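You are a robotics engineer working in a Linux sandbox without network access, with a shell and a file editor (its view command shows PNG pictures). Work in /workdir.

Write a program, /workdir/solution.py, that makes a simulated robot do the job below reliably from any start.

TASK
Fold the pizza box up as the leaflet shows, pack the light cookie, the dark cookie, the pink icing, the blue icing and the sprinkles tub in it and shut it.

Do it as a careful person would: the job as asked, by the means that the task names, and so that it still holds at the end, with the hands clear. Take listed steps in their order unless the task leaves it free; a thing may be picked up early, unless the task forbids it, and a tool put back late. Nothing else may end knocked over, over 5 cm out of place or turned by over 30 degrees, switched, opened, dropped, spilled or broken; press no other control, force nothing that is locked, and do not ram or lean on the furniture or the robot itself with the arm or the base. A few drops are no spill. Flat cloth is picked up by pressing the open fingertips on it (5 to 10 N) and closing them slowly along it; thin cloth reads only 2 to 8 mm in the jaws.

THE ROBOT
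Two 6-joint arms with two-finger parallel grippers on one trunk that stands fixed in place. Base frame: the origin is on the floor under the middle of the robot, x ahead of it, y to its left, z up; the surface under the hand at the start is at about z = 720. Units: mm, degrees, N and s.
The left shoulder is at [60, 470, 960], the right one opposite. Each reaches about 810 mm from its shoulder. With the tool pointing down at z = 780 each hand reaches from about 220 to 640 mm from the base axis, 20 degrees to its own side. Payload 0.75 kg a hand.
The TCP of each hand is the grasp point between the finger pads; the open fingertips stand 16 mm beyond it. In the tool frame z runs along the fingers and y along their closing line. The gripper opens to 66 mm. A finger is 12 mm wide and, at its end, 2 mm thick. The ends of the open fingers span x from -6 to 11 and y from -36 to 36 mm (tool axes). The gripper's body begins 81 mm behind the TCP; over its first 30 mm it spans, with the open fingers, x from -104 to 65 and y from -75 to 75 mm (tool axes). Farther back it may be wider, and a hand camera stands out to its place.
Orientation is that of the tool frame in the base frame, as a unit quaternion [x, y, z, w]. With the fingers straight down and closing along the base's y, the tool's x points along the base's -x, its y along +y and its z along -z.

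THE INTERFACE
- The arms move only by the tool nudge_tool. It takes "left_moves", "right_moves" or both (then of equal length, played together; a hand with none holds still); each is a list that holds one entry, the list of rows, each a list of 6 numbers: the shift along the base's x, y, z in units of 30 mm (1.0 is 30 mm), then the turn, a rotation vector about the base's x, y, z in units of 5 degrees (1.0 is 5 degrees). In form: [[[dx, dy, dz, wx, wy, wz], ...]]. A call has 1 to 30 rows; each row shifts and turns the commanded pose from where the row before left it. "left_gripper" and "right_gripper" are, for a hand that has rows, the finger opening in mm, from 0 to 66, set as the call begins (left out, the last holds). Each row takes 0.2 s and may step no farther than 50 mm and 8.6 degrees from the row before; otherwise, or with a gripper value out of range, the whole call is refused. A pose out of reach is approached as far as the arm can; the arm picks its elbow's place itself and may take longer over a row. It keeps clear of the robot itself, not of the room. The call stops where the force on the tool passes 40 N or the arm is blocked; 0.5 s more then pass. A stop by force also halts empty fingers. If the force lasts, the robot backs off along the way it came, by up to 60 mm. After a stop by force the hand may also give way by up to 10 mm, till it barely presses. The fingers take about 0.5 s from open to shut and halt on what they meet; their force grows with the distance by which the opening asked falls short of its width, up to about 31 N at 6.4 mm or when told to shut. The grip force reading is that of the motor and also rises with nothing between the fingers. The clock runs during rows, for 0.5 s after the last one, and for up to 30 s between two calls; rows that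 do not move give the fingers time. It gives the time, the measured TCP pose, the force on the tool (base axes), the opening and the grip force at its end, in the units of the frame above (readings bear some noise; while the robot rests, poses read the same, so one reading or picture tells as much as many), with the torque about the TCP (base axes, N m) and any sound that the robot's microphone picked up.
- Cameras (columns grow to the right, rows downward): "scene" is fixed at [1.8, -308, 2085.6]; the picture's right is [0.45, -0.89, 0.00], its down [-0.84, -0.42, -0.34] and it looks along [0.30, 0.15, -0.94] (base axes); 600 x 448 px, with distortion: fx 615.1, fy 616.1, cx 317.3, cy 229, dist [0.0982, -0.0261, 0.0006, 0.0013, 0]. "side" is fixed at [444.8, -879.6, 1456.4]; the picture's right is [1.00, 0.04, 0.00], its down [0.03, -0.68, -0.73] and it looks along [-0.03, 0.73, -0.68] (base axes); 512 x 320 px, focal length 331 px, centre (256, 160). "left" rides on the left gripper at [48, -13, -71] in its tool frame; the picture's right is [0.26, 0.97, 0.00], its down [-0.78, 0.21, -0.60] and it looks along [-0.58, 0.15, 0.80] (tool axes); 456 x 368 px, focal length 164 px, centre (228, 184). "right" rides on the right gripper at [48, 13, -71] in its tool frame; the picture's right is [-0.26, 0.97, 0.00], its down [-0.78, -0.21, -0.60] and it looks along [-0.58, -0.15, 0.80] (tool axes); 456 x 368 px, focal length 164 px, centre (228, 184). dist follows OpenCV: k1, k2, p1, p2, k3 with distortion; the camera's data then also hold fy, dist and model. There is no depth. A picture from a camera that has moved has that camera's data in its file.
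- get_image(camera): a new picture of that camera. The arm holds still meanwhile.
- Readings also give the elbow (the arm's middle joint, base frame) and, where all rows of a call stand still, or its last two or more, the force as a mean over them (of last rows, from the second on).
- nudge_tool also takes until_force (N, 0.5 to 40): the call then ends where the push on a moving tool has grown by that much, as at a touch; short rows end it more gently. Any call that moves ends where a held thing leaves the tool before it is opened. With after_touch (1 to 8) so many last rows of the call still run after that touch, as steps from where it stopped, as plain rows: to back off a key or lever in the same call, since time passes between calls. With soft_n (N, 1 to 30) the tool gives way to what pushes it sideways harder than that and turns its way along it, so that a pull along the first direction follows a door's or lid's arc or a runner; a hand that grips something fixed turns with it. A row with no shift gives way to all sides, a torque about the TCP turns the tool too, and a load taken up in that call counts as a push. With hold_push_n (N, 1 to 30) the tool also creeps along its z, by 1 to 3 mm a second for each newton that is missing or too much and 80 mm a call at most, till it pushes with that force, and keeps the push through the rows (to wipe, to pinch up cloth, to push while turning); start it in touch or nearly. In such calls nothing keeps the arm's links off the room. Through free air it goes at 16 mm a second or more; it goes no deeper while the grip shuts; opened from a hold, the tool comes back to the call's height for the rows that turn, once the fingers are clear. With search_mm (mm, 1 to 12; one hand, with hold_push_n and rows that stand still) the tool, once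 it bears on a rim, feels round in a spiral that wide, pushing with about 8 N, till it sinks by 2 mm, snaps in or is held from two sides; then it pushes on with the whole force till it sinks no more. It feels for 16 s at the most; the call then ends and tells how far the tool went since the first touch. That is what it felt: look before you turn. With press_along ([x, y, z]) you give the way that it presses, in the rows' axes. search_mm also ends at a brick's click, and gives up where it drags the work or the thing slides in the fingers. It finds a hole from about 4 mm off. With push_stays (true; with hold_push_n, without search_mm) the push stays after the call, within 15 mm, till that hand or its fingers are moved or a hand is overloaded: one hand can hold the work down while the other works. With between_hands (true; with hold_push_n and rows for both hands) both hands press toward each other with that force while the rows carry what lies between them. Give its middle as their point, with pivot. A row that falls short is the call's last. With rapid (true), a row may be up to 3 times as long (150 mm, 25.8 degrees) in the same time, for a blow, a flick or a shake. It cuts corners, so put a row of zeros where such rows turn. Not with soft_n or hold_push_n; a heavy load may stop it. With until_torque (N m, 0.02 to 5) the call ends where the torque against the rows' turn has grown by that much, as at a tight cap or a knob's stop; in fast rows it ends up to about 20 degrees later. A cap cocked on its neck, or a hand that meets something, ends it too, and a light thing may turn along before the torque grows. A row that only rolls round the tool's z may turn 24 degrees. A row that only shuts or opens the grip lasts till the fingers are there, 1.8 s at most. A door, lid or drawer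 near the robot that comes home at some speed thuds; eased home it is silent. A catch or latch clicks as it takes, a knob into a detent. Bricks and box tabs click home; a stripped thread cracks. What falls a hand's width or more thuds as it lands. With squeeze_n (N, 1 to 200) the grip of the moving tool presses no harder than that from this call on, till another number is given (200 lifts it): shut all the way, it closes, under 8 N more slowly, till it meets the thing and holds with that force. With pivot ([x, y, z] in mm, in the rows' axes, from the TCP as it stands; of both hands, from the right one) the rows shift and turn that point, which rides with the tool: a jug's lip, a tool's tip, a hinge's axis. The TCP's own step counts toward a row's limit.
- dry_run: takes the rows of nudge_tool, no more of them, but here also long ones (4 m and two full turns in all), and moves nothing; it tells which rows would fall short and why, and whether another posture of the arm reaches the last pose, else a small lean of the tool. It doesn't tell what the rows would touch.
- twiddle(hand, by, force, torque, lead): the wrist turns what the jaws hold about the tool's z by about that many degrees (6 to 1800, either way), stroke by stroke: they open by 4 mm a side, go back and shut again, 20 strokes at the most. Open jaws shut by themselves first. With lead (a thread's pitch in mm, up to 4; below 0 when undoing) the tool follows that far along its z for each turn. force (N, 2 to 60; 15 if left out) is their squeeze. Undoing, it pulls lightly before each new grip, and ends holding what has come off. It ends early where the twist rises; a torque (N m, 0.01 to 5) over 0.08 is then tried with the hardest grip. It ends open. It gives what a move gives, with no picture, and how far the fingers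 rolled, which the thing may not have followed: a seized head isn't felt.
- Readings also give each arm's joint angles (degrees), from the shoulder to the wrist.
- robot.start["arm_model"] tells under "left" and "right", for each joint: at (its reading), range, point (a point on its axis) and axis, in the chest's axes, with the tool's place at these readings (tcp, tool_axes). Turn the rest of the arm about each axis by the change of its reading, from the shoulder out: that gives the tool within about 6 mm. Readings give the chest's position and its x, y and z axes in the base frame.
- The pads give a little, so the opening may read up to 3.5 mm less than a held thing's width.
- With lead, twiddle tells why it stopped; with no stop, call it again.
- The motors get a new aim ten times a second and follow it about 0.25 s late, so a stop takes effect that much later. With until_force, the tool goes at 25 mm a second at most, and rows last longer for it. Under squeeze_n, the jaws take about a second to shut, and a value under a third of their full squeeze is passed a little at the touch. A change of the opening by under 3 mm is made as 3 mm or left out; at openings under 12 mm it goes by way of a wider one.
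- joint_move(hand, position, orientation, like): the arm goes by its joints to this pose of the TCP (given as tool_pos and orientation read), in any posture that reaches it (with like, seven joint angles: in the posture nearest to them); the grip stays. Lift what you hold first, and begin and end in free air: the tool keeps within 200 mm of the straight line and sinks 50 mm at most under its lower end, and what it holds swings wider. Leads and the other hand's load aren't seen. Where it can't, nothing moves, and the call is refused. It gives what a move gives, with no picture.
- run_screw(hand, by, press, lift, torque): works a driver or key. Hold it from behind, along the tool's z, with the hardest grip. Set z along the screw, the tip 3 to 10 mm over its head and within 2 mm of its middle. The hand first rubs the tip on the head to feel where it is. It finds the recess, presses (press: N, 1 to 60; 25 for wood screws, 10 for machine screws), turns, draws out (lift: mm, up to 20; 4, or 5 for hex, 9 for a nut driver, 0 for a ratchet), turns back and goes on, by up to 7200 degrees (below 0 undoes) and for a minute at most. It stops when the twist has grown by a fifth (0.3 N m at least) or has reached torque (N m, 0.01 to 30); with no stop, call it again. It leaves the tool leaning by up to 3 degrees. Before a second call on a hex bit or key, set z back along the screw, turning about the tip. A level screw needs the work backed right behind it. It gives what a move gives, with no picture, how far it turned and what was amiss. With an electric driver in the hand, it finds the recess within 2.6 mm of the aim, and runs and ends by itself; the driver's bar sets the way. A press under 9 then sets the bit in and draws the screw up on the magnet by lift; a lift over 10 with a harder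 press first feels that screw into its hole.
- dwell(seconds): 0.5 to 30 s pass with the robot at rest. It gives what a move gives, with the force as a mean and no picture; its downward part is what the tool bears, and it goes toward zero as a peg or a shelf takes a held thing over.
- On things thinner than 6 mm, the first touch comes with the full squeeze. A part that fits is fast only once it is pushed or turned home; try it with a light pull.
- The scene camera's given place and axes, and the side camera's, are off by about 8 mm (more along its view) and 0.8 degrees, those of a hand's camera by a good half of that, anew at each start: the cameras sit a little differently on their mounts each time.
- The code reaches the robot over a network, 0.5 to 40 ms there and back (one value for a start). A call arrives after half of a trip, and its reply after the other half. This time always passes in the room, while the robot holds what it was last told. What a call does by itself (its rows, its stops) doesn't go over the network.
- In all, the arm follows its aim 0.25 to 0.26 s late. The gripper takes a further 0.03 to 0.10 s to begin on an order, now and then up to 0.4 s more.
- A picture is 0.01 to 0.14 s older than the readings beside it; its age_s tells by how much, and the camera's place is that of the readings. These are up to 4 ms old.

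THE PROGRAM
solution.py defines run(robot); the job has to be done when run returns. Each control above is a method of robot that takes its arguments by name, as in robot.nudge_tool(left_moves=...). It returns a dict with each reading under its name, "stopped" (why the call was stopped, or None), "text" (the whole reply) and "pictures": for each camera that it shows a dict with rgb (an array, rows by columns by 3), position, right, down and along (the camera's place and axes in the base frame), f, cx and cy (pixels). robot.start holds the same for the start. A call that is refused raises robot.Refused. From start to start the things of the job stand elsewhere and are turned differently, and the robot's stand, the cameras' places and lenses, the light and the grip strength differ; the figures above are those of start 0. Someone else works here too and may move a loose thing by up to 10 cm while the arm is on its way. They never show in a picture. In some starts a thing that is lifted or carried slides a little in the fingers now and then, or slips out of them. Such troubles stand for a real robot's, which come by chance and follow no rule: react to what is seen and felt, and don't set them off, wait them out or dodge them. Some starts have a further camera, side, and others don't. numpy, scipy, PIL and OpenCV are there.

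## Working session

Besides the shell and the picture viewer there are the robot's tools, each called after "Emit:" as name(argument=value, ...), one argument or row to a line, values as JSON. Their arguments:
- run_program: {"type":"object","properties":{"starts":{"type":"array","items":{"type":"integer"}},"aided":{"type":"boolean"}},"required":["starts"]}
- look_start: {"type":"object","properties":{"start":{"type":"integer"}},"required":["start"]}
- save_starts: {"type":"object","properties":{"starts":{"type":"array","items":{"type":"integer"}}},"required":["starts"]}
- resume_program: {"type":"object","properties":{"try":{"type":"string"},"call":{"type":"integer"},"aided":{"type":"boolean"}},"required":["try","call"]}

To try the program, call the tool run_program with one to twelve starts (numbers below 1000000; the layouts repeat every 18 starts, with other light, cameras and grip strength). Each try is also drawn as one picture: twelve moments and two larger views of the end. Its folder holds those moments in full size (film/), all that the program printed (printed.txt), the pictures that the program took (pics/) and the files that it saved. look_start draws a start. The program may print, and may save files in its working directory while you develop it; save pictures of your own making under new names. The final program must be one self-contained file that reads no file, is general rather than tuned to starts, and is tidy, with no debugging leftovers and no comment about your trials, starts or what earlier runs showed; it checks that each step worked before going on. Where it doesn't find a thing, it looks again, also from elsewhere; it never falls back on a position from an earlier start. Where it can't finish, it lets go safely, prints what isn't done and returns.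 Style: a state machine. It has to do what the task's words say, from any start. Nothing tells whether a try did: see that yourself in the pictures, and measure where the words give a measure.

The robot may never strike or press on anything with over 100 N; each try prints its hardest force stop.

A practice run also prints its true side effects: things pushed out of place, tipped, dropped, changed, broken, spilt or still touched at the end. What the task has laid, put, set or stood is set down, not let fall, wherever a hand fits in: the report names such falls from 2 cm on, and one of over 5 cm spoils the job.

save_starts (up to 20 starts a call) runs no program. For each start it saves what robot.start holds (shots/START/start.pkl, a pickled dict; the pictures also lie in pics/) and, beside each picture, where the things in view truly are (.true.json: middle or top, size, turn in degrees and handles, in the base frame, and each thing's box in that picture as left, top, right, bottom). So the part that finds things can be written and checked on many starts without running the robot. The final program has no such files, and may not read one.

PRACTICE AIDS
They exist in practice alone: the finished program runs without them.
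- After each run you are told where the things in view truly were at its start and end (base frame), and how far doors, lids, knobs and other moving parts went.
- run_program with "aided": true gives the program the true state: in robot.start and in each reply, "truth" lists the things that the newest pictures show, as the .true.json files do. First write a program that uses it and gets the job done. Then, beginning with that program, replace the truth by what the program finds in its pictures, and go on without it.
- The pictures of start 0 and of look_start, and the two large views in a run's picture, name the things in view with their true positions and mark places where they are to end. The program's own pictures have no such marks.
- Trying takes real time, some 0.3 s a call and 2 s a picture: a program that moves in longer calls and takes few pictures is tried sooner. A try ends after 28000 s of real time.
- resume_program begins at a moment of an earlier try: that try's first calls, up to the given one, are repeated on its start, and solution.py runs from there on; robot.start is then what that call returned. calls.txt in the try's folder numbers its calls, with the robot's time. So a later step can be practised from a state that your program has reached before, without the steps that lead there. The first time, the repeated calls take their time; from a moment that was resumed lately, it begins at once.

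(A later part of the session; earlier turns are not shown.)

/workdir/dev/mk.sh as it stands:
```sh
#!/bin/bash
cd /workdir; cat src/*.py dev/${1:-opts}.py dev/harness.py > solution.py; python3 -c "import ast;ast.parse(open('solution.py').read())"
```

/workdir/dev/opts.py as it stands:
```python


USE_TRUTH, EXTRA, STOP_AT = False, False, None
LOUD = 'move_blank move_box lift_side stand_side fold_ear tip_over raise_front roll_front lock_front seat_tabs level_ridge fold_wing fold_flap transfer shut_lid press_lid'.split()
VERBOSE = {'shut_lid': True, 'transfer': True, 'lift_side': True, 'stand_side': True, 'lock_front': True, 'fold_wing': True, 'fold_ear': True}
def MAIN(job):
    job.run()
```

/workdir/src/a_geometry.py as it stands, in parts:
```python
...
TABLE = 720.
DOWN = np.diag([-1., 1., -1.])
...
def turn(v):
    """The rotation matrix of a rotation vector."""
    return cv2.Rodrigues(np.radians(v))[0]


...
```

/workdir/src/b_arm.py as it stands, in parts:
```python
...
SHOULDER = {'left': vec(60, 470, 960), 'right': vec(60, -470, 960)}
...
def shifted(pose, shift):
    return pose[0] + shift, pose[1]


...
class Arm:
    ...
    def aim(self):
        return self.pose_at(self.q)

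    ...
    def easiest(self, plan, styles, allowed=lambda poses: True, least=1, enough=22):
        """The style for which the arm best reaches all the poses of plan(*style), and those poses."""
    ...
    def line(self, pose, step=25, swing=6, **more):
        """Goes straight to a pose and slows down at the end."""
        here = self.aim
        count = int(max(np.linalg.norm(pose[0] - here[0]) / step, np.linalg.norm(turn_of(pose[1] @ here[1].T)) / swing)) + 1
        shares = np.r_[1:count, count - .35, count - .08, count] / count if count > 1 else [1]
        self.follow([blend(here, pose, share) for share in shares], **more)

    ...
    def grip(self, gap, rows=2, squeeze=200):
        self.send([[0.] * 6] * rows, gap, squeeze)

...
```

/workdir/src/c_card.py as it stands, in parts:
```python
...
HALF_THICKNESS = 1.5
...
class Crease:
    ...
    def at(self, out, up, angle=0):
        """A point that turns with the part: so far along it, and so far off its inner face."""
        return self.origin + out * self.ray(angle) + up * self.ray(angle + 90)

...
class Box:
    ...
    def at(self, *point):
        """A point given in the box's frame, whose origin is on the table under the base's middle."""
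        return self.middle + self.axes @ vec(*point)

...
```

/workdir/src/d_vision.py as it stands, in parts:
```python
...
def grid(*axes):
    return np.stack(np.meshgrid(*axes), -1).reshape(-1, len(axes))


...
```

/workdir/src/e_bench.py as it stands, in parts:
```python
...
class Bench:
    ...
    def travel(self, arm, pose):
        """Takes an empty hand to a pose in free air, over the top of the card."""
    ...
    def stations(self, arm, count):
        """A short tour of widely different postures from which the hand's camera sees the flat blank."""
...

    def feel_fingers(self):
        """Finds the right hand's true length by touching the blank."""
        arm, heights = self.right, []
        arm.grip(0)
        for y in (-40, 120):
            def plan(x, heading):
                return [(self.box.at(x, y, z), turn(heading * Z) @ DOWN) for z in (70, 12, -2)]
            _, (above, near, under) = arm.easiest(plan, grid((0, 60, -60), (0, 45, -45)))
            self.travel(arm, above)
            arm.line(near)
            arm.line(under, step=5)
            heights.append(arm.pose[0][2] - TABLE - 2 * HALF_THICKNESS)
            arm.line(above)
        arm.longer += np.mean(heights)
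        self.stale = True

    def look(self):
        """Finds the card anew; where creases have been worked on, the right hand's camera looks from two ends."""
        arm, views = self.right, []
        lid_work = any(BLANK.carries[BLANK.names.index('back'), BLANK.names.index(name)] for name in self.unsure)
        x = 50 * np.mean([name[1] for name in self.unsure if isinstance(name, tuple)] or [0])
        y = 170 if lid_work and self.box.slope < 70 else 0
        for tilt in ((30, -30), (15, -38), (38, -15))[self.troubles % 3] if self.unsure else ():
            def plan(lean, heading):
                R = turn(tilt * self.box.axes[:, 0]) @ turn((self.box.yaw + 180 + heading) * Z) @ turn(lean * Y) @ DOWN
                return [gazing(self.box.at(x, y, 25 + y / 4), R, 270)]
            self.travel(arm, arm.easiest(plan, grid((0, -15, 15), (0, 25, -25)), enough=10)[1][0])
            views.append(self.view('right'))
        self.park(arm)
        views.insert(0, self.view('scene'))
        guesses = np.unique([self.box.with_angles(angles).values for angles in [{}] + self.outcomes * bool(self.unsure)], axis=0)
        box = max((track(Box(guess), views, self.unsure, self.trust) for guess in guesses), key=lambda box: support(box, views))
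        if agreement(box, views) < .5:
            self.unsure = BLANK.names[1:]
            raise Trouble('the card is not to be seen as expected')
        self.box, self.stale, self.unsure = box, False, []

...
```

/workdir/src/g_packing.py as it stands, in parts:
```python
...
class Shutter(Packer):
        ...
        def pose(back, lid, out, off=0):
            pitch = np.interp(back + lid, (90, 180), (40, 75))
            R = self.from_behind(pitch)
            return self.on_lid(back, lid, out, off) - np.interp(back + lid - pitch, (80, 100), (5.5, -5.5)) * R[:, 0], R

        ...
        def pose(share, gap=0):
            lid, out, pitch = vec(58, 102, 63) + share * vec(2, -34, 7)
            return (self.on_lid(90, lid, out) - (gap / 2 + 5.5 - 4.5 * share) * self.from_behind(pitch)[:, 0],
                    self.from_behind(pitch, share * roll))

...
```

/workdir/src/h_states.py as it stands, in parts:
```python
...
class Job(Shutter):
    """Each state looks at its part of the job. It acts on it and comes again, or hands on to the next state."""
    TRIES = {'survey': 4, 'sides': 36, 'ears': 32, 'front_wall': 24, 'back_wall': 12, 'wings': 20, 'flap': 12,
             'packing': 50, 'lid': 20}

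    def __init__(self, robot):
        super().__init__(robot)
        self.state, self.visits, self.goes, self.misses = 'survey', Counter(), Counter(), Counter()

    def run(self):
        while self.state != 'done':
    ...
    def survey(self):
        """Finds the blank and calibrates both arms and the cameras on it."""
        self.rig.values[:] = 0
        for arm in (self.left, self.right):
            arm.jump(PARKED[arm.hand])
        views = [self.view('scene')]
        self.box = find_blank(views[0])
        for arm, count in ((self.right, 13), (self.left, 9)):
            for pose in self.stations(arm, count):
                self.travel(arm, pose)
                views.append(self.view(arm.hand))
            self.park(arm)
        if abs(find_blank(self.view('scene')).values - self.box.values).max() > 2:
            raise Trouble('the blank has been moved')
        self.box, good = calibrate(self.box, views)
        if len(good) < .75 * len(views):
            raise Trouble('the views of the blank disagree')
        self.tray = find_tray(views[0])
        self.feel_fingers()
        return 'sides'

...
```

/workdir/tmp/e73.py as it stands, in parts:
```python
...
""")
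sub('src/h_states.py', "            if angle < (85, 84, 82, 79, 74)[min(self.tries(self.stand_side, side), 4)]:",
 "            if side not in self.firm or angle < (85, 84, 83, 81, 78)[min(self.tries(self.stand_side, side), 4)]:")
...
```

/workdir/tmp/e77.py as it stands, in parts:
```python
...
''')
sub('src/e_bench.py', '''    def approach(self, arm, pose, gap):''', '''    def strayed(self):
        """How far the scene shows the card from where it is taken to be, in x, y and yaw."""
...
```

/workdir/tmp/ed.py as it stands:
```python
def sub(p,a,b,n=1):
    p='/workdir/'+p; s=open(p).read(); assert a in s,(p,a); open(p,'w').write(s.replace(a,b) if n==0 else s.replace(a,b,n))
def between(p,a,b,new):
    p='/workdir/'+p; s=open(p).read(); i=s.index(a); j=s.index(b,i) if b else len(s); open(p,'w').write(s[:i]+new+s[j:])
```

```bash
cd /workdir && cat src/f_folding.py
```

```text
# ---------------------------------------------------------------------------------------- folding
# A crease keeps about two thirds of an angle at which it has been held, so each is bent well past its aim.

SET_TIME = 8
HALF_UP = 43        # from this angle on, a side wall can be taken by its faces
FLIPS = (1, -1)
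LOCKED = {'front': 90, 'ridge': 84, 'inner': 96, ('ear', NEAR, FRONT): 90, ('ear', FAR, FRONT): 90}
SPRUNG = [{'front': 52, 'ridge': 45, 'inner': 65, ('ear', NEAR, FRONT): 88, ('ear', FAR, FRONT): 88},
          {'front': 52, 'ridge': 57, 'inner': 25}]


def styles(*tilts):
    return [(tilt, flip) for tilt in tilts for flip in FLIPS]


def kept(angle):
    """Where a crease comes to rest after it was held at this angle."""
    return .645 * (angle - 12)


class Folder(Bench):
    """The right hand's work on the card. Each action starts from what was last seen."""

    def __init__(self, robot):
        super().__init__(robot)
        self.firm, self.tabs, self.level = set(), 0, False

    def moved(self, pose, place, share=1):
        """Where a pose that is fixed to the card goes as the card is carried to a place (x, y, yaw)."""
        shift = share * (place - self.box.values[:3])
        R = turn(shift[2] * Z)
        return self.box.middle + shift * (1, 1, 0) + R @ (pose[0] - self.box.middle), R @ pose[1]

    def carry(self, place):
        shift = place - self.box.values[:3]
        count = int(max(np.hypot(*shift[:2]) / 15, abs(shift[2]) / 3)) + 2
        self.right.follow([self.moved(self.right.aim, place, (k + 1) / count) for k in range(count)])
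        self.box = self.box.placed(*place)

    def move_blank(self, place):
        """Slides the flat blank under the open fingertips, by the end that is farther from where it belongs."""
        def plan(y, heading, lean):
            pose = self.box.at(0, y, 2), turn(heading * Z) @ turn(lean * Y) @ DOWN
            return [shifted(pose, 50 * Z), pose, self.moved(pose, place, .5), shifted(self.moved(pose, place), 50 * Z)]

        arm, goal = self.right, self.box.placed(*place)
        ends = sorted((y for y in (-80, 0, 120, 240) if self.box.at(0, y, 0)[0] > 290),
                      key=lambda y: -np.linalg.norm(goal.at(0, y, 0) - self.box.at(0, y, 0)))
        _, (above, on, *_) = arm.easiest(plan, [(y, heading, lean) for y in ends[:1] or [-120]
                                                for lean in (0, -20) for heading in (0, 45, -45)])
        self.approach(arm, above, 66)
        arm.line(on, step=15)
        arm.bear(-15 * Z)
        self.carry(place)
        arm.shift(50 * Z, push=0 * Z)

    def move_box(self, place):
        """Slides the box by a side wall."""
        def plan(along, lean, side, *style):
            crease = self.box.crease(('side', side), along)
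            pose = crease.hand(crease.at(1, 20), lean, *style)
            return [drawn_back(pose, 60), pose, drawn_back(self.moved(pose, place), 60), self.moved(pose, place)]

        arm = self.right
        walls = [side for side in (FAR, NEAR) if self.box['side', side] > 70]
        grips = [(along, lean, side, *style) for along, lean in ((0, 0), (-55, 0), (0, 14), (-55, 14))
                 for style in styles(0, 15, -15) for side in walls]
        _, (above, grip, out, _) = arm.easiest(plan, grips, lambda poses: min(map(self.body_room, poses[:2])) > 0, enough=8)
        self.approach(arm, above, 30)
        arm.line(grip)
        self.take_card()
        self.carry(place)
        arm.grip(30)
        arm.line(out)

    def move_card(self, place):
        with suppress(Unreachable):
            return self.move_box(place)
        if self.box['front'] > 80:
            raise Unreachable('the right hand finds no wall to slide the box by')
        self.move_blank(place)

    def take_card(self):
        """Shuts the right hand on the faces of the card."""
        self.right.grip(0, rows=3)
        if not 1 < self.right.gap < 7:
            raise Trouble('the fingers missed the card')

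    def pinch_ear(self, crease, style, angle):
        """Grips an ear across its width: the push is eased until one fingertip slides over the card and catches its edge."""
        arm, cos = self.right, cos_sin(angle)[0]
        widest = 43 * cos + angle / 10

        def pose(up, lean):
            return crease.hand(crease.at(23.5 * cos, up), lean, *style)

        arm.line(pose(7, -2), push=0 * Z)
        arm.settle()
        arm.line(pose(0, -2), push=-6 * Z)
        arm.grip(42 * cos - 8, rows=2, squeeze=12)
        for push in np.arange(4.5, -4, -1.5):
            if arm.gap > widest:
                arm.follow([arm.aim] * 3, push=-push * Z)
        if not (39.5 * cos if angle < 30 else 1) < arm.gap < widest + 3:
            raise Trouble('the fingers missed the ear')
        arm.line(pose(-1.5, 0), push=-7 * Z)
        arm.grip(0, rows=3, squeeze=200 if angle < 30 else 12)

    def lift_side(self, side):
        """Levers a side wall half-way up by its front ear, stroke by stroke."""
        arm, crease, angle = self.right, self.box.crease(('side', side), -118), max(self.box['side', side], 0)

        def plan(*style):
            stroke = [crease.hand(crease.at(23, -1, lean), lean, *style) for lean in range(1, 47, 3)]
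            return [crease.hand(crease.at(22, 55), -2, *style), drawn_back(stroke[-1], 25)] + stroke

        style, (above, off, *stroke) = arm.easiest(plan, styles(10, -10))
        self.approach(arm, above, 60)
        self.expect({('side', side): 48, ('ear', side, FRONT): 0}, {('side', side): 75}, {('side', side): 22})
        while angle < HALF_UP:
            self.pinch_ear(crease, style, angle)
            arm.follow(stroke, push=-2 * Z)
            arm.hold(SET_TIME)
            angle = kept(46 + np.degrees(np.arccos(min(arm.gap / 41.6, 1))) * (angle > 5))
            arm.grip(47)
            arm.line(off, push=0 * Z)
            arm.line(above, gap=60)

    def stand_side(self, side):
        """Takes a side wall by its middle and bends it inward: low down at first; once it stands, by its top and hard."""
        arm, crease, angle = self.right, self.box.crease(('side', side)), self.box['side', side]
        stands = angle > 65
        radius, top, push, gap = (34, 56, 9, 30) if stands else (21, 42, 3, 60)
        tip = crease.at(radius, 0, angle) if stands else crease.at(max(12, WALL * cos_sin(angle)[0] - 22), 14)
        aside = ((tip - crease.at(0, radius, -12)) @ crease.out) * crease.out

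        def plan(*style):
            around = crease.hand(tip, -12, *style)
            return [shifted(around, 55 * Z), around] + [crease.hand(crease.at(0, radius, lean) + aside, lean, *style)
                                                        for lean in np.linspace(-12, top, 14)]

        _, (above, around, *bend) = arm.easiest(plan, styles(0, 12, -12, 22, -22))
        self.approach(arm, above, gap)
        self.expect(*({('side', side): rest, ('ear', side, FRONT): ears, ('ear', side, BACK): ears}
                      for rest, ears in (((87, -10), (83, 0)) if stands else ((75, 0), (angle, 0)))))
        arm.line(around)
        arm.grip(30)
        arm.line(shifted(bend[0], 5 * Z * (not stands)), gap=0)
        self.take_card()
        arm.follow(bend[1:], push=-push * Z)
        arm.hold(SET_TIME + 2)
        if stands:
            self.firm.add(side)
        arm.follow(bend[:1:-1], push=0 * Z)
        arm.grip(30, rows=3)
        arm.shift(60 * Z)

    def fold_ear(self, side, end):
        """Turns an ear in. The hand lifts that end of the box a little, so that the far end bears on the table and stays put."""
        arm, name = self.right, ('ear', side, end)
        crease = Crease(self.box.at(side * HALF_WIDTH, end * 93.3, 26), end * self.box.axes[:, 1], -side * self.box.axes[:, 0])
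        start, top = self.box[name] if self.box[name] > 15 else min(self.box[name], -8), 153

        def pose(angle, flip, raised=1):
            lean = (np.interp(angle, (0, 15, 60), (0, .03, .05)) * crease.ray(angle)
                    + np.interp(angle, (15, 45), (0, .08)) * crease.out)
            return (crease.at(44, 0, angle) + raised * (2 if angle < 14 else 5) * Z,
                    tool_axes(flip * crease.ray(angle + 90), raised * lean - Z))

        def sweep(first, last, flip):
            return [pose(angle, flip) for angle in np.linspace(first, last, int(abs(last - first) / 6) + 2)]

        (flip,), (grip, *bend) = arm.easiest(lambda flip: [pose(start, flip, 0)] + sweep(start, top, flip), [(1,), (-1,)])
        self.approach(arm, shifted(grip, 55 * Z), 30)
        arm.line(grip)
        self.take_card()
        self.expect({('side', side): self.box['side', side], name: kept(top)})
        for k in range(0, len(bend), 7):
            arm.follow(bend[k:k + 7])
            if abs(self.strayed()[2]) > 16:
                raise Trouble('the box turns with its ear')
        arm.hold(SET_TIME)
        arm.follow(sweep(top, kept(top) + 6, flip))
        arm.grip(30)
        arm.shift(60 * Z)

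    def tip_over(self, end):
        """Starts the front or back crease by tipping the box over it, held by an ear."""
        arm, name = self.right, 'back' if end == BACK else 'front'

        def plan(side, *style):
            crease = self.box.crease(name, side * 60)
            return [crease.hand(crease.at(-3.2, 19, lean), lean, *style) for lean in np.linspace(0, -50, 14)]

        arm_styles = [(side, *style) for side in (NEAR, FAR) for style in styles(0, 12, -12)]
        _, poses = arm.easiest(plan, arm_styles)
        self.approach(arm, shifted(poses[0], 60 * Z), 30)
        arm.line(poses[0])
        self.take_card()
        self.expect({name: 20 if end == BACK else 25})
        arm.press(-9 * Z)
        arm.follow(poses)
        arm.hold(SET_TIME)
        arm.follow(poses[::-1])
        arm.grip(20)
        arm.shift(70 * Z, push=0 * Z)

    def raise_front(self):
        """Slides the fingers along the half-raised front flap and stands it up."""
        arm, crease = self.right, self.box.crease('front')

        def plan(*style):
            grip = crease.hand(crease.at(29, 19), -55, *style)
            outside = shifted(grip, 75 * (crease.ray(self.box['front'] + 2) - (grip[1][:, 2] @ crease.axis) * crease.axis))
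            bend = [crease.hand(crease.at(0, 33, lean), lean, *style) for lean in np.linspace(-55, 0, 14)]
            return [drawn_back(bend[4], 80), outside, grip] + bend

        _, (away, outside, grip, *bend) = arm.easiest(plan, styles(0, 12, -12, 22, -22, 30, -30))
        self.approach(arm, outside, 40)
        arm.line(grip)
        self.take_card()
        self.expect({'front': 51})
        arm.follow(bend, push=-3 * Z)
        arm.hold(SET_TIME)
        arm.follow(bend[:3:-1], push=0 * Z)
        arm.grip(20)
        arm.line(away)

    def inner_wall(self, front, ridge, inner, out, off=0):
        """A point of the inner front wall with the creases at these angles, and off its outer face."""
        crease = self.box.with_angles({'front': front, 'ridge': ridge}).crease('inner')
        return crease.at(out, -off, inner)

    def roll_front(self):
        """Bends the front flap's upper half over into the box."""
        arm, crease = self.right, self.box.crease('front')
        start = vec(self.box['front'], self.box['ridge'], self.box['inner'])

        def held(share, *style):
            angles = start + (vec(90, 32.5, 32.5) - start) * share
            return crease.hand(self.inner_wall(*angles, 32) - 15 * share * crease.out, angles.sum() - 90, *style)

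        def bent(fold, lean, gap, tilt, flip):
            tip, R = crease.hand(self.inner_wall(90, fold / 2, fold / 2, 32, 1.5) - 15 * crease.out, lean, tilt, flip)
            return tip - flip * R[:, 1] * gap / 2, R

        def plan(*style):
            poses = [held(share, *style) for share in np.linspace(0, 1, 28)]
            return [drawn_back(poses[0], 45)] + poses

        style, (outside, *bend) = arm.easiest(plan, styles(0, 12, -12, 22, -22, 30, -30))
        self.approach(arm, outside, 34)
        arm.line(bend[0])
        self.take_card()
        self.expect({'front': 52, 'ridge': 58, 'inner': 18})
        arm.follow(bend[1:7], push=-9 * Z)
        arm.follow(bend[7:])
        for fold, lean, gap in ((75, 60, 10), (88, 55, 17), (100, 48, 24), (112, 40, 30), (125, 30, 30), (138, 22, 30),
                                (150, 15, 30)):
            arm.line(bent(fold, lean, gap, *style), swing=3, push=-6 * Z, gap=gap)
        arm.hold(SET_TIME)
        arm.follow([bent(fold, 15, 30, *style) for fold in np.linspace(150, 90, 7)], push=0 * Z)
        arm.shift(50 * Z)

    def astride(self, angles, out, lean, gap, tilt, flip):
        """The pose with one fingertip on the inner front wall and the other outside the box."""
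        tip, R = self.box.crease('front').hand(self.inner_wall(*angles, out, HALF_THICKNESS), lean, tilt, flip)
        return tip + flip * R[:, 1] * gap / 2, R

    def lock_front(self):
        """Stands the front wall up by its rolled top and squeezes the inner wall down against it."""
        arm, crease = self.right, self.box.crease('front')
        start = vec(self.box['front'], self.box['ridge'], self.box['inner'])

        def plan(*style):
            return [self.astride(start + (vec(90, 95, 15) - start) * k, 35, 15 * k - 20, 64, *style)
                    for k in np.linspace(0, 1, 16)]

        style, poses = arm.easiest(plan, styles(0, 12, -12))
        self.approach(arm, shifted(poses[0], 45 * Z + 8 * crease.out), 64)
        self.expect(*SPRUNG)
        arm.line(poses[0])
        arm.follow(poses[1:6], push=-5 * Z)
        arm.follow(poses[6:])
        arm.clicks, held_up = 0, 0.
        for inner in (20, 29, 38, 46, 54, 62, 70, 78, 78, 78, 78):
            gap = (crease.origin - self.inner_wall(90, 92, inner, 38, HALF_THICKNESS)) @ crease.out + HALF_THICKNESS
            pose = self.astride((90, 92, inner), 38, 0, gap, *style)
            with suppress(Slipped):
                arm.line(shifted(pose, held_up * Z), push=-4 * Z, gap=gap)
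            held_up = max(0, arm.pose[0][2] - pose[0][2] - 5)
            if inner == 78 and not held_up:
                break
        self.rock_tabs()

    def seat_tabs(self):
        """Takes the front wall again when it stands with only one tab home."""
        arm, crease = self.right, self.box.crease('front')
        _, (above, around) = arm.easiest(lambda *style: [crease.hand(crease.at(-3.3, z), 0, *style) for z in (75, 13)],
                                         styles(0, 12, -12))
        self.approach(arm, above, 44)
        self.expect(LOCKED, *SPRUNG)
        arm.line(around)
        arm.clicks = 0
        self.rock_tabs()

    def work_down(self, tip, R):
        """Squeezes and rocks an inner wall that an ear holds up until it gives, then slides down along it."""
        arm, crease = self.right, self.box.crease('front')
        for lean in (0, 6, 12, 16, 8, 16, 8, 16, 8, 16):
            with suppress(Slipped):
                arm.line((tip, turn(lean * crease.axis) @ R), swing=3, push=-10 * Z, gap=0)
            if arm.gap < 11:
                break
        if 5 < arm.gap < 11:
            arm.line((tip, R), push=0 * Z)
            arm.grip(14)
            arm.line((crease.at(-3.3, 11), R), step=6)

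    def rock_tabs(self):
        """Shuts the fingers on the doubled front wall and rocks it until both tabs have clicked."""
        arm, crease = self.right, self.box.crease('front')

        def middle():
            return arm.pose[0] + ((crease.origin - arm.pose[0]) @ crease.out - 3.3) * crease.out

        R = arm.pose[1]
        if arm.pose[0][2] > TABLE + 28:
            self.work_down(middle(), R)
        tip = middle()
        for rise in (1, 3, 5, 8):
            with suppress(Slipped):
                arm.line((tip + rise * Z, R), push=0 * Z, gap=0)
            arm.grip(0)
            if arm.gap < 11:
                break
        tip = arm.pose[0]
        for lean in (3, 6, 9, 12, 15, 6, -4, 6, 12, 18):
            if self.tabs + arm.clicks < 2 and arm.gap > 5:
                arm.line((tip, turn(lean * crease.axis) @ R), swing=3, push=-5 * Z)
        self.tabs += arm.clicks
        if self.tabs:
            self.expect(LOCKED, *SPRUNG * (self.tabs < 2))
        arm.grip(40)
        arm.line((tip + 55 * Z, R), push=0 * Z)

    def level_ridge(self):
        """Presses the front wall's ridge down level."""
        arm, crease = self.right, self.box.crease('front')
        _, (above, on) = arm.easiest(lambda *style: [crease.hand(crease.at(-3, z), 0, *style) for z in (85, 50)], styles(0))
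        self.approach(arm, above, 0)
        arm.line(on, step=12)
        arm.press(-16 * Z)
        arm.line(above, push=0 * Z)
        self.box, self.level = self.box.with_angles(LOCKED), True
        self.expect({})

    def fold_wing(self, side):
        """Lifts the lid by the front end of a wing and twists that wing over, while the left hand holds the box."""
        arm, name, slope = self.right, ('wing', side), self.box.slope
        start, top, level, steep = self.box[name], 160, max(slope, 27), 55

        def pose(slope, angle, slant, flip, back=0):
            box = self.box.sloped(slope)
            crease, along = box.crease(name, 292), box.crease('flap').out
            cos, sin = cos_sin(slant)
            return (crease.at(32, 0, angle) + back * along,
                    tool_axes(flip * crease.ray(angle + 90), -cos * along - sin * crease.ray(angle)))

        def plan(*style):
            lifted = pose(level, start, *style)
            return ([pose(level, kept(top), *style, 60), (pose(slope, start, *style, 55)[0], lifted[1]),
                     (pose(slope, start, *style)[0], lifted[1]), lifted]
                    + [pose(angle, start, *style) for angle in np.linspace(level, steep, 7)]
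                    + [pose(steep, angle, *style) for angle in np.linspace(start, top, 25)])

        style, (away, outside, around, lifted, *bend) = arm.easiest(plan, styles(30, 34, 38))
        self.pin()
        self.approach(arm, outside, 34)
        arm.line(around)
        arm.line(lifted if start < 45 else around, gap=8)
        self.take_card()
        self.expect({'back': 17, 'lid': -2, 'flap': -10, name: 90}, {'back': 27})
        arm.follow(bend[:7], push=-4 * self.box.sloped(steep).crease('flap').out)
        arm.follow(bend[7:])
        arm.hold(SET_TIME + 2)
        arm.follow([pose(steep + (level - steep) * k, top + (kept(top) - top) * k, *style) for k in np.linspace(0, 1, 12)], push=0 * Z)
        arm.grip(30)
        arm.line(away)
        self.unpin()

    def fold_flap(self):
        """Bends the lid's flap only so far that it stays springy, for its spring holds the lid shut."""
        arm, top = self.right, 118
        first = vec(self.box['back'], self.box['lid'], max(self.box['flap'], 0) + 4)
        bent, last = vec(min(self.box.slope, 20) - 4, 0, top), vec(*first[:2], kept(top))

        def pose(angles, flip):
            crease = self.box.with_angles(dict(zip(('back', 'lid'), angles))).crease('flap')
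            return crease.hand(crease.at(24, 0, angles[2]), angles[2] - 90, 0, flip)

        def plan(flip):
            bend = [pose(angles, flip) for angles in np.linspace(first, bent, 20)]
            return [drawn_back(pose(last, flip), 60), drawn_back(bend[0], 50)] + bend

        (flip,), (away, outside, *bend) = arm.easiest(plan, [(1,), (-1,)])
        self.pin()
        self.approach(arm, outside, 50)
        arm.line(bend[0])
        self.take_card()
        self.expect({'back': first[0], 'lid': first[1], 'flap': 68})
        arm.follow(bend[1:])
        arm.hold(SET_TIME + 2)
        arm.follow([pose(angles, flip) for angles in np.linspace(bent, last, 14)])
        arm.grip(36)
        arm.line(away)
        self.unpin()
```

```bash
cd /workdir && sed -e "s/False, False, None/False, False, 'sides'/" -e "s/^LOUD = '/LOUD = 'feel_fingers /" -e "s/^VERBOSE = {/VERBOSE = {'feel_fingers': True, /" dev/opts.py > dev/sv.py && dev/mk.sh sv && cat dev/sv.py; grep -h "survey \[" runs/08[0-7]*/log.txt | sed 's/.*longer//' | tr '\n' ' '
```

```text
USE_TRUTH, EXTRA, STOP_AT = False, False, 'sides'
LOUD = 'feel_fingers move_blank move_box lift_side stand_side fold_ear tip_over raise_front roll_front lock_front seat_tabs level_ridge fold_wing fold_flap transfer shut_lid press_lid'.split()
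VERBOSE = {'feel_fingers': True, 'shut_lid': True, 'transfer': True, 'lift_side': True, 'stand_side': True, 'lock_front': True, 'fold_wing': True, 'fold_ear': True}
def MAIN(job):
    job.run()
 -0.3  2.0  1.8  1.7  -0.8  -0.3  0.7  0.8  -0.8  0.9  -1.3  1.6 
```

Emit:
run_program(
  starts=[124,16,34],
  aided=true,
)

```text
start 124: the program ran to its end; ended at 199 s after 166 calls; force stops 1, the hardest at 40 N; side effects: none; picture: runs/089_start124/film.png
truly, at the start (base frame, mm): pizza box middle [308.0, -262.0, 721.0], turned 158.0 degrees; light cookie middle [281.0, 150.0, 732.0], turned -94.0 degrees; pizza box inside top [307.0, -264.0, 723.0], turned 158.0 degrees; dark cookie middle [288.0, 73.0, 732.0], turned -74.0 degrees; pink icing middle [368.0, 144.0, 735.0], turned -94.0 degrees; blue icing middle [372.0, 67.0, 735.0], turned -94.0 degrees; sprinkles tub middle [448.0, 100.0, 735.0], turned -94.0 degrees; teal party tray middle [360.0, 106.0, 725.0], turned -94.0 degrees; pizza box front wall middle [352.0, -150.0, 721.0], turned to -0.0 degrees (shut 90.0, open 0.0); pizza box wall top middle [362.0, -125.0, 721.0], turned to -0.0 degrees (shut 90.0, open 0.0); pizza box left front ear middle [460.0, -191.0, 721.0], turned to -0.0 degrees (shut 90.0, open 0.0); pizza box inner wall middle [372.0, -100.0, 721.0], turned to -0.0 degrees (shut 90.0, open 0.0); pizza box left side middle [415.0, -305.0, 721.0], turned to 0.0 degrees (shut 90.0, open 0.0); pizza box right front ear middle [245.0, -106.0, 721.0], turned to -0.0 degrees (shut 90.0, open 0.0); pizza box right side middle [200.0, -220.0, 721.0], turned to 0.0 degrees (shut 90.0, open 0.0); pizza box back wall middle [263.0, -375.0, 721.0], turned to -0.0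 degrees (shut 90.0, open 0.0)
truly, at the end (base frame, mm): pizza box middle [311.0, -260.0, 721.0], turned 159.0 degrees; light cookie middle [281.0, 150.0, 732.0], turned -94.0 degrees; pizza box inside top [310.0, -262.0, 723.0], turned 159.0 degrees; dark cookie middle [288.0, 73.0, 732.0], turned -74.0 degrees; pink icing middle [368.0, 144.0, 735.0], turned -94.0 degrees; blue icing middle [372.0, 67.0, 735.0], turned -94.0 degrees; sprinkles tub middle [448.0, 100.0, 735.0], turned -94.0 degrees; pizza box left lid wing middle [322.0, -522.0, 722.0], turned to 0.0 degrees (shut 90.0, open 0.0); pizza box lid flap middle [184.0, -583.0, 721.0], turned to -0.0 degrees (shut 90.0, open 0.0); teal party tray middle [360.0, 106.0, 725.0], turned -94.0 degrees; pizza box left back ear middle [374.0, -414.0, 722.0], turned to 0.1 degrees (shut 90.0, open 0.0); pizza box lid middle [224.0, -480.0, 721.0], turned to 0.0 degrees (shut 90.0, open 0.0); lighting board middle [535.0, 615.0, 767.0], turned -180.0 degrees; pizza box back wall middle [267.0, -372.0, 721.0], turned to -0.0 degrees (shut 90.0, open 0.0); pizza box left side middle [418.0, -302.0, 722.0], turned to 0.1 degrees (shut 90.0, open 0.0)
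truly, parts that move: pizza box front wall turns from 90 (shut) to 0 (open) degrees: -0 at the start, -0 to -0 on the way, 0 at the end; pizza box wall top turns from 90 (shut) to 0 (open) degrees: -0 at the start, -0 to -0 on the way, 0 at the end; pizza box left front ear turns from 90 (shut) to 0 (open) degrees: -0 at the start, -0 to -0 on the way, 0 at the end; pizza box inner wall turns from 90 (shut) to 0 (open) degrees: -0 at the start, -0 to -0 on the way, 0 at the end; pizza box left side turns from 90 (shut) to 0 (open) degrees: 0 at the start, 0 to 0.1 on the way, 0.1 at the end; pizza box right front ear turns from 90 (shut) to 0 (open) degrees: -0 at the start, -0 to -0 on the way, 0 at the end; pizza box right side turns from 90 (shut) to 0 (open) degrees: 0 at the start, 0 to 0.1 on the way, 0.1 at the end; pizza box back wall turns from 90 (shut) to 0 (open) degrees: -0 at the start, -0 to -0 on the way, -0 at the end

start 16: the program ran to its end; ended at 103 s after 83 calls; force stops 0; side effects: none; picture: runs/089_start16/film.png
truly, at the start (base frame, mm): pizza box middle [307.0, -263.0, 721.0], turned 158.0 degrees; light cookie middle [281.0, 150.0, 732.0], turned -94.0 degrees; pizza box inside top [307.0, -264.0, 723.0], turned 158.0 degrees; dark cookie middle [288.0, 73.0, 732.0], turned -74.0 degrees; pink icing middle [368.0, 144.0, 735.0], turned -94.0 degrees; blue icing middle [372.0, 67.0, 735.0], turned -94.0 degrees; sprinkles tub middle [448.0, 100.0, 735.0], turned -94.0 degrees; teal party tray middle [360.0, 106.0, 725.0], turned -94.0 degrees; pizza box front wall middle [352.0, -150.0, 721.0], turned to -0.0 degrees (shut 90.0, open 0.0); pizza box wall top middle [362.0, -125.0, 721.0], turned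 to -0.0 degrees (shut 90.0, open 0.0); pizza box left front ear middle [460.0, -191.0, 721.0], turned to -0.0 degrees (shut 90.0, open 0.0); pizza box inner wall middle [372.0, -100.0, 721.0], turned to -0.0 degrees (shut 90.0, open 0.0); pizza box left side middle [415.0, -305.0, 721.0], turned to 0.0 degrees (shut 90.0, open 0.0); pizza box right front ear middle [245.0, -106.0, 721.0], turned to -0.0 degrees (shut 90.0, open 0.0); pizza box right side middle [200.0, -220.0, 721.0], turned to 0.0 degrees (shut 90.0, open 0.0); pizza box back wall middle [263.0, -375.0, 721.0], turned to -0.0 degrees (shut 90.0, open 0.0)
truly, at the end (base frame, mm): pizza box middle [309.0, -262.0, 721.0], turned 158.0 degrees; light cookie middle [281.0, 150.0, 732.0], turned -94.0 degrees; pizza box inside top [308.0, -263.0, 723.0], turned 158.0 degrees; dark cookie middle [288.0, 73.0, 732.0], turned -74.0 degrees; pink icing middle [368.0, 144.0, 735.0], turned -94.0 degrees; blue icing middle [372.0, 67.0, 735.0], turned -94.0 degrees; sprinkles tub middle [448.0, 100.0, 735.0], turned -94.0 degrees; pizza box left lid wing middle [319.0, -523.0, 722.0], turned to 0.0 degrees (shut 90.0, open 0.0); pizza box lid flap middle [181.0, -584.0, 721.0], turned to -0.0 degrees (shut 90.0, open 0.0); teal party tray middle [360.0, 106.0, 725.0], turned -94.0 degrees; pizza box left back ear middle [372.0, -416.0, 722.0], turned to 0.0 degrees (shut 90.0, open 0.0); pizza box lid middle [222.0, -481.0, 721.0], turned to 0.0 degrees (shut 90.0, open 0.0); lighting board middle [535.0, 615.0, 767.0], turned -180.0 degrees; pizza box back wall middle [264.0, -374.0, 721.0], turned to -0.0 degrees (shut 90.0, open 0.0); pizza box right lid wing middle [122.0, -445.0, 721.0], turned to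 0.0 degrees (shut 90.0, open 0.0); pizza box left side middle [416.0, -304.0, 722.0], turned to 0.0 degrees (shut 90.0, open 0.0)
truly, parts that move: pizza box front wall turns from 90 (shut) to 0 (open) degrees: -0 at the start, -0 to -0 on the way, 0 at the end; pizza box wall top turns from 90 (shut) to 0 (open) degrees: -0 at the start, -0 to -0 on the way, -0 at the end; pizza box left front ear turns from 90 (shut) to 0 (open) degrees: -0 at the start, -0 to -0 on the way, 0 at the end; pizza box inner wall turns from 90 (shut) to 0 (open) degrees: -0 at the start, -0 to -0 on the way, -0 at the end; pizza box left side turns from 90 (shut) to 0 (open) degrees: 0 at the start, 0 to 0 on the way, 0 at the end; pizza box right front ear turns from 90 (shut) to 0 (open) degrees: -0 at the start, -0 to -0 on the way, 0 at the end; pizza box right side turns from 90 (shut) to 0 (open) degrees: 0 at the start, 0 to 0 on the way, 0 at the end; pizza box back wall turns from 90 (shut) to 0 (open) degrees: -0 at the start, -0 to -0 on the way, -0 at the end

start 34: the program ran to its end; ended at 103 s after 83 calls; force stops 0; side effects: none; picture: runs/089_start34/film.png
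truly, at the start (base frame, mm): pizza box middle [307.0, -263.0, 721.0], turned 158.0 degrees; light cookie middle [281.0, 150.0, 732.0], turned -94.0 degrees; pizza box inside top [307.0, -264.0, 723.0], turned 158.0 degrees; dark cookie middle [288.0, 73.0, 732.0], turned -74.0 degrees; pink icing middle [368.0, 144.0, 735.0], turned -94.0 degrees; blue icing middle [372.0, 67.0, 735.0], turned -94.0 degrees; sprinkles tub middle [448.0, 100.0, 735.0], turned -94.0 degrees; teal party tray middle [360.0, 106.0, 725.0], turned -94.0 degrees; pizza box left side middle [415.0, -305.0, 721.0], turned to 0.0 degrees (shut 90.0, open 0.0); pizza box left front ear middle [460.0, -191.0, 721.0], turned to -0.0 degrees (shut 90.0, open 0.0); pizza box front wall middle [352.0, -150.0, 721.0], turned to -0.0 degrees (shut 90.0, open 0.0); pizza box wall top middle [362.0, -125.0, 721.0], turned to -0.0 degrees (shut 90.0, open 0.0); pizza box inner wall middle [372.0, -100.0, 721.0], turned to -0.0 degrees (shut 90.0, open 0.0); pizza box left back ear middle [371.0, -417.0, 721.0], turned to 0.0 degrees (shut 90.0, open 0.0); pizza box back wall middle [263.0, -375.0, 721.0], turned to -0.0 degrees (shut 90.0, open 0.0); pizza box right front ear middle [245.0, -106.0, 721.0], turned to -0.0 degrees (shut 90.0, open 0.0)
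truly, at the end (base frame, mm): pizza box middle [310.0, -261.0, 722.0], turned 158.0 degrees; light cookie middle [281.0, 150.0, 732.0], turned -94.0 degrees; pizza box inside top [309.0, -263.0, 723.0], turned 158.0 degrees; dark cookie middle [288.0, 73.0, 732.0], turned -74.0 degrees; pink icing middle [368.0, 144.0, 735.0], turned -94.0 degrees; blue icing middle [372.0, 67.0, 735.0], turned -94.0 degrees; sprinkles tub middle [448.0, 100.0, 735.0], turned -94.0 degrees; pizza box left lid wing middle [320.0, -523.0, 722.0], turned to 0.0 degrees (shut 90.0, open 0.0); pizza box lid flap middle [182.0, -584.0, 721.0], turned to -0.0 degrees (shut 90.0, open 0.0); teal party tray middle [360.0, 106.0, 725.0], turned -94.0 degrees; pizza box left back ear middle [373.0, -415.0, 722.0], turned to 0.0 degrees (shut 90.0, open 0.0); pizza box lid middle [223.0, -481.0, 721.0], turned to 0.0 degrees (shut 90.0, open 0.0); lighting board middle [535.0, 615.0, 767.0], turned -180.0 degrees; pizza box back wall middle [265.0, -373.0, 721.0], turned to -0.0 degrees (shut 90.0, open 0.0); pizza box right lid wing middle [123.0, -445.0, 721.0], turned to 0.0 degrees (shut 90.0, open 0.0); pizza box left side middle [417.0, -304.0, 722.0], turned to 0.0 degrees (shut 90.0, open 0.0)
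truly, parts that move: pizza box left side turns from 90 (shut) to 0 (open) degrees: 0 at the start, 0 to 0 on the way, 0 at the end; pizza box left front ear turns from 90 (shut) to 0 (open) degrees: -0 at the start, -0 to -0 on the way, 0 at the end; pizza box front wall turns from 90 (shut) to 0 (open) degrees: -0 at the start, -0 to -0 on the way, 0 at the end; pizza box wall top turns from 90 (shut) to 0 (open) degrees: -0 at the start, -0 to -0 on the way, -0 at the end; pizza box inner wall turns from 90 (shut) to 0 (open) degrees: -0 at the start, -0 to -0 on the way, -0 at the end; pizza box left back ear turns from 90 (shut) to 0 (open) degrees: 0 at the start, 0 to 0 on the way, 0 at the end; pizza box back wall turns from 90 (shut) to 0 (open) degrees: -0 at the start, -0 to -0 on the way, -0 at the end; pizza box right front ear turns from 90 (shut) to 0 (open) degrees: -0 at the start, -0 to -0 on the way, 0 at the end
```

```bash
cd /workdir && cat runs/089_start124/log.txt; cat runs/089_start124/stops.txt | cut -c1-400; cat runs/089_start16/log.txt runs/089_start34/log.txt
```

```text
74s#72 feel_fingers
86s#73 r [-235  354  237] e [1 0 3] F [ 1 -1 -3] g 0.0 0.0 17.0 
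90s#75 r [-57 -38  11] e [ 3  2 -1] F [5 7 5] g  0.0 16.6 
91s#76 r [-61 -45   5] e [-1 -5  7] F [ 9 13 22] g  0.0 16.7 
93s#77 r [-60 -42  70] e [ 0 -2  0] F [ 0  0 -8] g  0.0 16.5 
96s#79 r [-58 121  10] e [ 2  1 -2] F [5 3 7] g  0.0 16.8 
97s#80 r [-62 118   5] e [-2 -2  7] F [1 1 3] g  0.8 1.5 
97s#80 STOP 5 (right hand): the force on the tool passed its limit at 40 N (the reading
survey: the right hand was stopped
173s#155 feel_fingers
184s#156 r [-232  358  236] e [0 0 3] F [-5  1  0] g 0.0 0.0 18.3 
188s#158 r [-58 -40  11] e [ 2  0 -1] F [3 5 6] g  0.0 18.2 
190s#159 r [-61 -44   4] e [-1 -4  6] F [ 7 10 17] g  0.0 17.8 
191s#160 r [-62 -41  70] e [-2 -1  0] F [ 1  0 -9] g  0.0 18.2 
194s#162 r [-58 121  10] e [ 2  1 -2] F [2 2 6] g  0.0 17.6 
195s#163 r [-62 118   4] e [-2 -2  6] F [14 10 35] g  0.0 18.1 
197s#164 r [-64 121  71] e [-4  1  1] F [ -1   1 -11] g  0.0 17.8 
197s#164 survey [ 307.2 -263.4  158.9] [-2.4 -2.6  0.3] longer 1.0
   moved [1 1 0] err [ 0.  -0.1 -0.1]
199s#166 end done cpu 26
80 clock: 97.2
left_tool_pos: [352.1, 331.1, 1001.8]
left_orientation: [-0.002, 1.0, -0.003, -0.002]
left_ft_force: [0.3, -1.0, 1.3]
left_moment: [0.15, 0.06, -0.01]
left_finger_gap: 65.9
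left_finger_force: 0.2
left_joint angles: [25.1, -5.6, 0.0, 107.7, 0.5, 78.0, 25.3]
left_elbow: [86.9, 456.9, 1264.0]
right_tool_pos: [325.7, -396.9, 739.8]
right_orientation: [0.031, 0.999, 0.013, 0.01]
right_ft_force: [-1.8, -0.6, 3.0]
right_moment: [0.01, -0.04, -0.05]
right_finger_gap: 0.8
right_finger_force: 1.5
right_joint angles: [14.6, 20.8, 0.0, 138.0, 3.2, 19.7, 15.1]
right_elbow: [217.0, -429.2, 1219.0]
right joints allow a turn about the tool's z of: [160.0, -190.0]
chest position: [-0.1, 0.2, 960.0]
chest axes: [[1.0, 0.0, 0.0001], [0.0, 1.0, -0.0001], [-0.0001, 0.0001, 1.0]]
stops so far: 1, the hardest at 40 N
stopped in row 5 (right hand): the force on the tool passed its limit at 40 N (the readings are from after the stop); the commanded pose is now the measured one
76s#72 feel_fingers
88s#73 r [-240  355  232] e [-5  0  0] F [2 0 0] g 0.0 0.0 26.5 
92s#75 r [-57 -39  11] e [ 3  1 -1] F [4 7 5] g  0.0 26.1 
94s#76 r [-61 -44   3] e [-1 -4  5] F [ 5  8 15] g  0.0 25.4 
95s#77 r [-61 -41  71] e [-1 -1  1] F [ 0 -1 -8] g  0.0 25.7 
98s#79 r [-57 122  11] e [ 3  2 -1] F [6 6 6] g  0.0 26.0 
99s#80 r [-62 118   3] e [-2 -2  5] F [10  9 32] g  0.0 25.7 
101s#81 r [-63 118  71] e [-3 -2  1] F [  0  -2 -10] g  0.0 25.9 
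101s#81 survey [ 307.1 -266.1  158.6] [-0.3 -3.5  0.1] longer 0.1
   moved [1 1 0] err [-0.  -0.1  0.2]
103s#83 end done cpu 14
77s#72 feel_fingers
89s#73 r [-238  355  232] e [-3  1  0] F [2 0 0] g 0.0 0.0 25.6 
93s#75 r [-58 -40   9] e [ 2  0 -3] F [3 5 5] g  0.0 26.0 
94s#76 r [-61 -46   4] e [-1 -6  6] F [ 8 13 22] g  0.0 26.3 
96s#77 r [-63 -40  70] e [-3  0  0] F [ 0  0 -9] g  0.0 25.4 
99s#79 r [-58 121  12] e [2 1 0] F [6 5 6] g  0.0 26.2 
100s#80 r [-62 118   3] e [-2 -2  5] F [ 9  7 33] g  0.0 25.8 
102s#81 r [-63 119  69] e [-3 -1 -1] F [  1   0 -11] g  0.0 25.9 
102s#81 survey [ 305.8 -264.7  158.7] [-1.6 -2.1  0.2] longer 0.7
   moved [3 1 0] err [-0.1  0.   0.2]
103s#83 end done cpu 14
```

```bash
cd /workdir/tmp && cat > e1.py <<'EOF'
from ed import *
between('src/e_bench.py', "    def feel_fingers(self):", "    def look(self):", '''    def feel_fingers(self):
        """Finds the right hand's true length by touching the blank, away from the shoulder, near which the arm is stiff."""
        arm, heights = self.right, []
        arm.grip(0)
        places = [self.box.at(x, y, 0) for x, y in grid((0, 60, -60), (-40, 40, 120, -120, 220))]
        for reach in (430, 360):
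            places.sort(key=lambda place: abs(np.hypot(*(place - SHOULDER[arm.hand])[:2]) - reach))
            _, (above, near) = arm.easiest(lambda place, heading: [(place + z * Z, turn(heading * Z) @ DOWN) for z in (70, 12)],
                                           grid(places[:3], (0, 45, -45)))
            self.travel(arm, above)
            arm.line(near)
            for depth in (10, 12, 14, 16):
                arm.line(shifted(near, -depth * Z), step=5)
                if arm.pose[0][2] > arm.aim[0][2] + 4:
                    break
            heights.append(arm.pose[0][2] - TABLE - 2 * HALF_THICKNESS)
            arm.line(above)
        arm.longer += np.mean(heights)
        self.stale = True

''')
sub('src/h_states.py', "'survey': 4,", "'survey': 10,")
sub('src/h_states.py', "for pose in self.stations(arm, count):", "for pose in self.stations(arm, count + self.troubles):")
EOF
cat ed.py; python3 e1.py; cd ..; sed -n '/def feel_fingers/,/def look/p' src/e_bench.py; cat src/a_geometry.py | sed -n 1,70p; grep -n "def at" -A4 src/c_card.py
```

```text
def sub(p,a,b,n=1):
    p='/workdir/'+p; s=open(p).read(); assert a in s,(p,a); open(p,'w').write(s.replace(a,b) if n==0 else s.replace(a,b,n))
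def between(p,a,b,new):
    p='/workdir/'+p; s=open(p).read(); i=s.index(a); j=s.index(b,i) if b else len(s); open(p,'w').write(s[:i]+new+s[j:])
    def feel_fingers(self):
        """Finds the right hand's true length by touching the blank, away from the shoulder, near which the arm is stiff."""
        arm, heights = self.right, []
        arm.grip(0)
        places = [self.box.at(x, y, 0) for x, y in grid((0, 60, -60), (-40, 40, 120, -120, 220))]
        for reach in (430, 360):
            places.sort(key=lambda place: abs(np.hypot(*(place - SHOULDER[arm.hand])[:2]) - reach))
            _, (above, near) = arm.easiest(lambda place, heading: [(place + z * Z, turn(heading * Z) @ DOWN) for z in (70, 12)],
                                           grid(places[:3], (0, 45, -45)))
            self.travel(arm, above)
            arm.line(near)
            for depth in (10, 12, 14, 16):
                arm.line(shifted(near, -depth * Z), step=5)
                if arm.pose[0][2] > arm.aim[0][2] + 4:
                    break
            heights.append(arm.pose[0][2] - TABLE - 2 * HALF_THICKNESS)
            arm.line(above)
        arm.longer += np.mean(heights)
        self.stale = True

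    def look(self):
"""Fold a pizza box from its flat blank, pack five things from the tray into it and shut it.

The robot first calibrates its arms and cameras on the flat blank. From then on a hinged model of
the card is fitted to the pictures after every action, and a state machine picks the next action
from what it sees. Units are mm, degrees, N and s.
"""
from collections import Counter, namedtuple
from contextlib import suppress

import cv2
import numpy as np
from scipy.spatial.transform import Rotation


# ---------------------------------------------------------------------------------------- geometry

X, Y, Z = np.eye(3)
TABLE = 720.
DOWN = np.diag([-1., 1., -1.])


class Trouble(Exception):
    """An action went otherwise than planned."""


class Unreachable(Trouble):
    """An action can't be done with the work where it lies."""


class Slipped(Trouble):
    """What the fingers held has left them."""


def vec(*values):
    return np.array(values, float)


def unit(v):
    return v / np.linalg.norm(v, axis=-1, keepdims=True)


def cos_sin(angle):
    return np.cos(np.radians(angle)), np.sin(np.radians(angle))


def turn(v):
    """The rotation matrix of a rotation vector."""
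    return cv2.Rodrigues(np.radians(v))[0]


def turn_of(R):
    """The rotation vector of a rotation matrix."""
    return np.degrees(Rotation.from_matrix(R).as_rotvec())


def tool_axes(closing, pointing):
    """The orientation of a hand whose fingers point and close along these directions."""
    z = unit(pointing)
    y = unit(closing - z * (closing @ z))
    return np.c_[np.cross(y, z), y, z]


def slide(direction):
    """The twist of a shift by one millimetre."""
    return np.r_[direction, 0, 0, 0]


def spin(axis, point):
    """The twist of a turn by one degree about an axis through a point."""
    return np.radians(np.r_[np.cross(point, axis), axis])
90:    def at(self, out, up, angle=0):
91-        """A point that turns with the part: so far along it, and so far off its inner face."""
92-        return self.origin + out * self.ray(angle) + up * self.ray(angle + 90)
93-
94-    def hand(self, tip, lean, tilt=0, flip=1):
--
146:    def at(self, *point):
147-        """A point given in the box's frame, whose origin is on the table under the base's middle."""
148-        return self.middle + self.axes @ vec(*point)
149-
150-    def crease(self, name, along=0):
```

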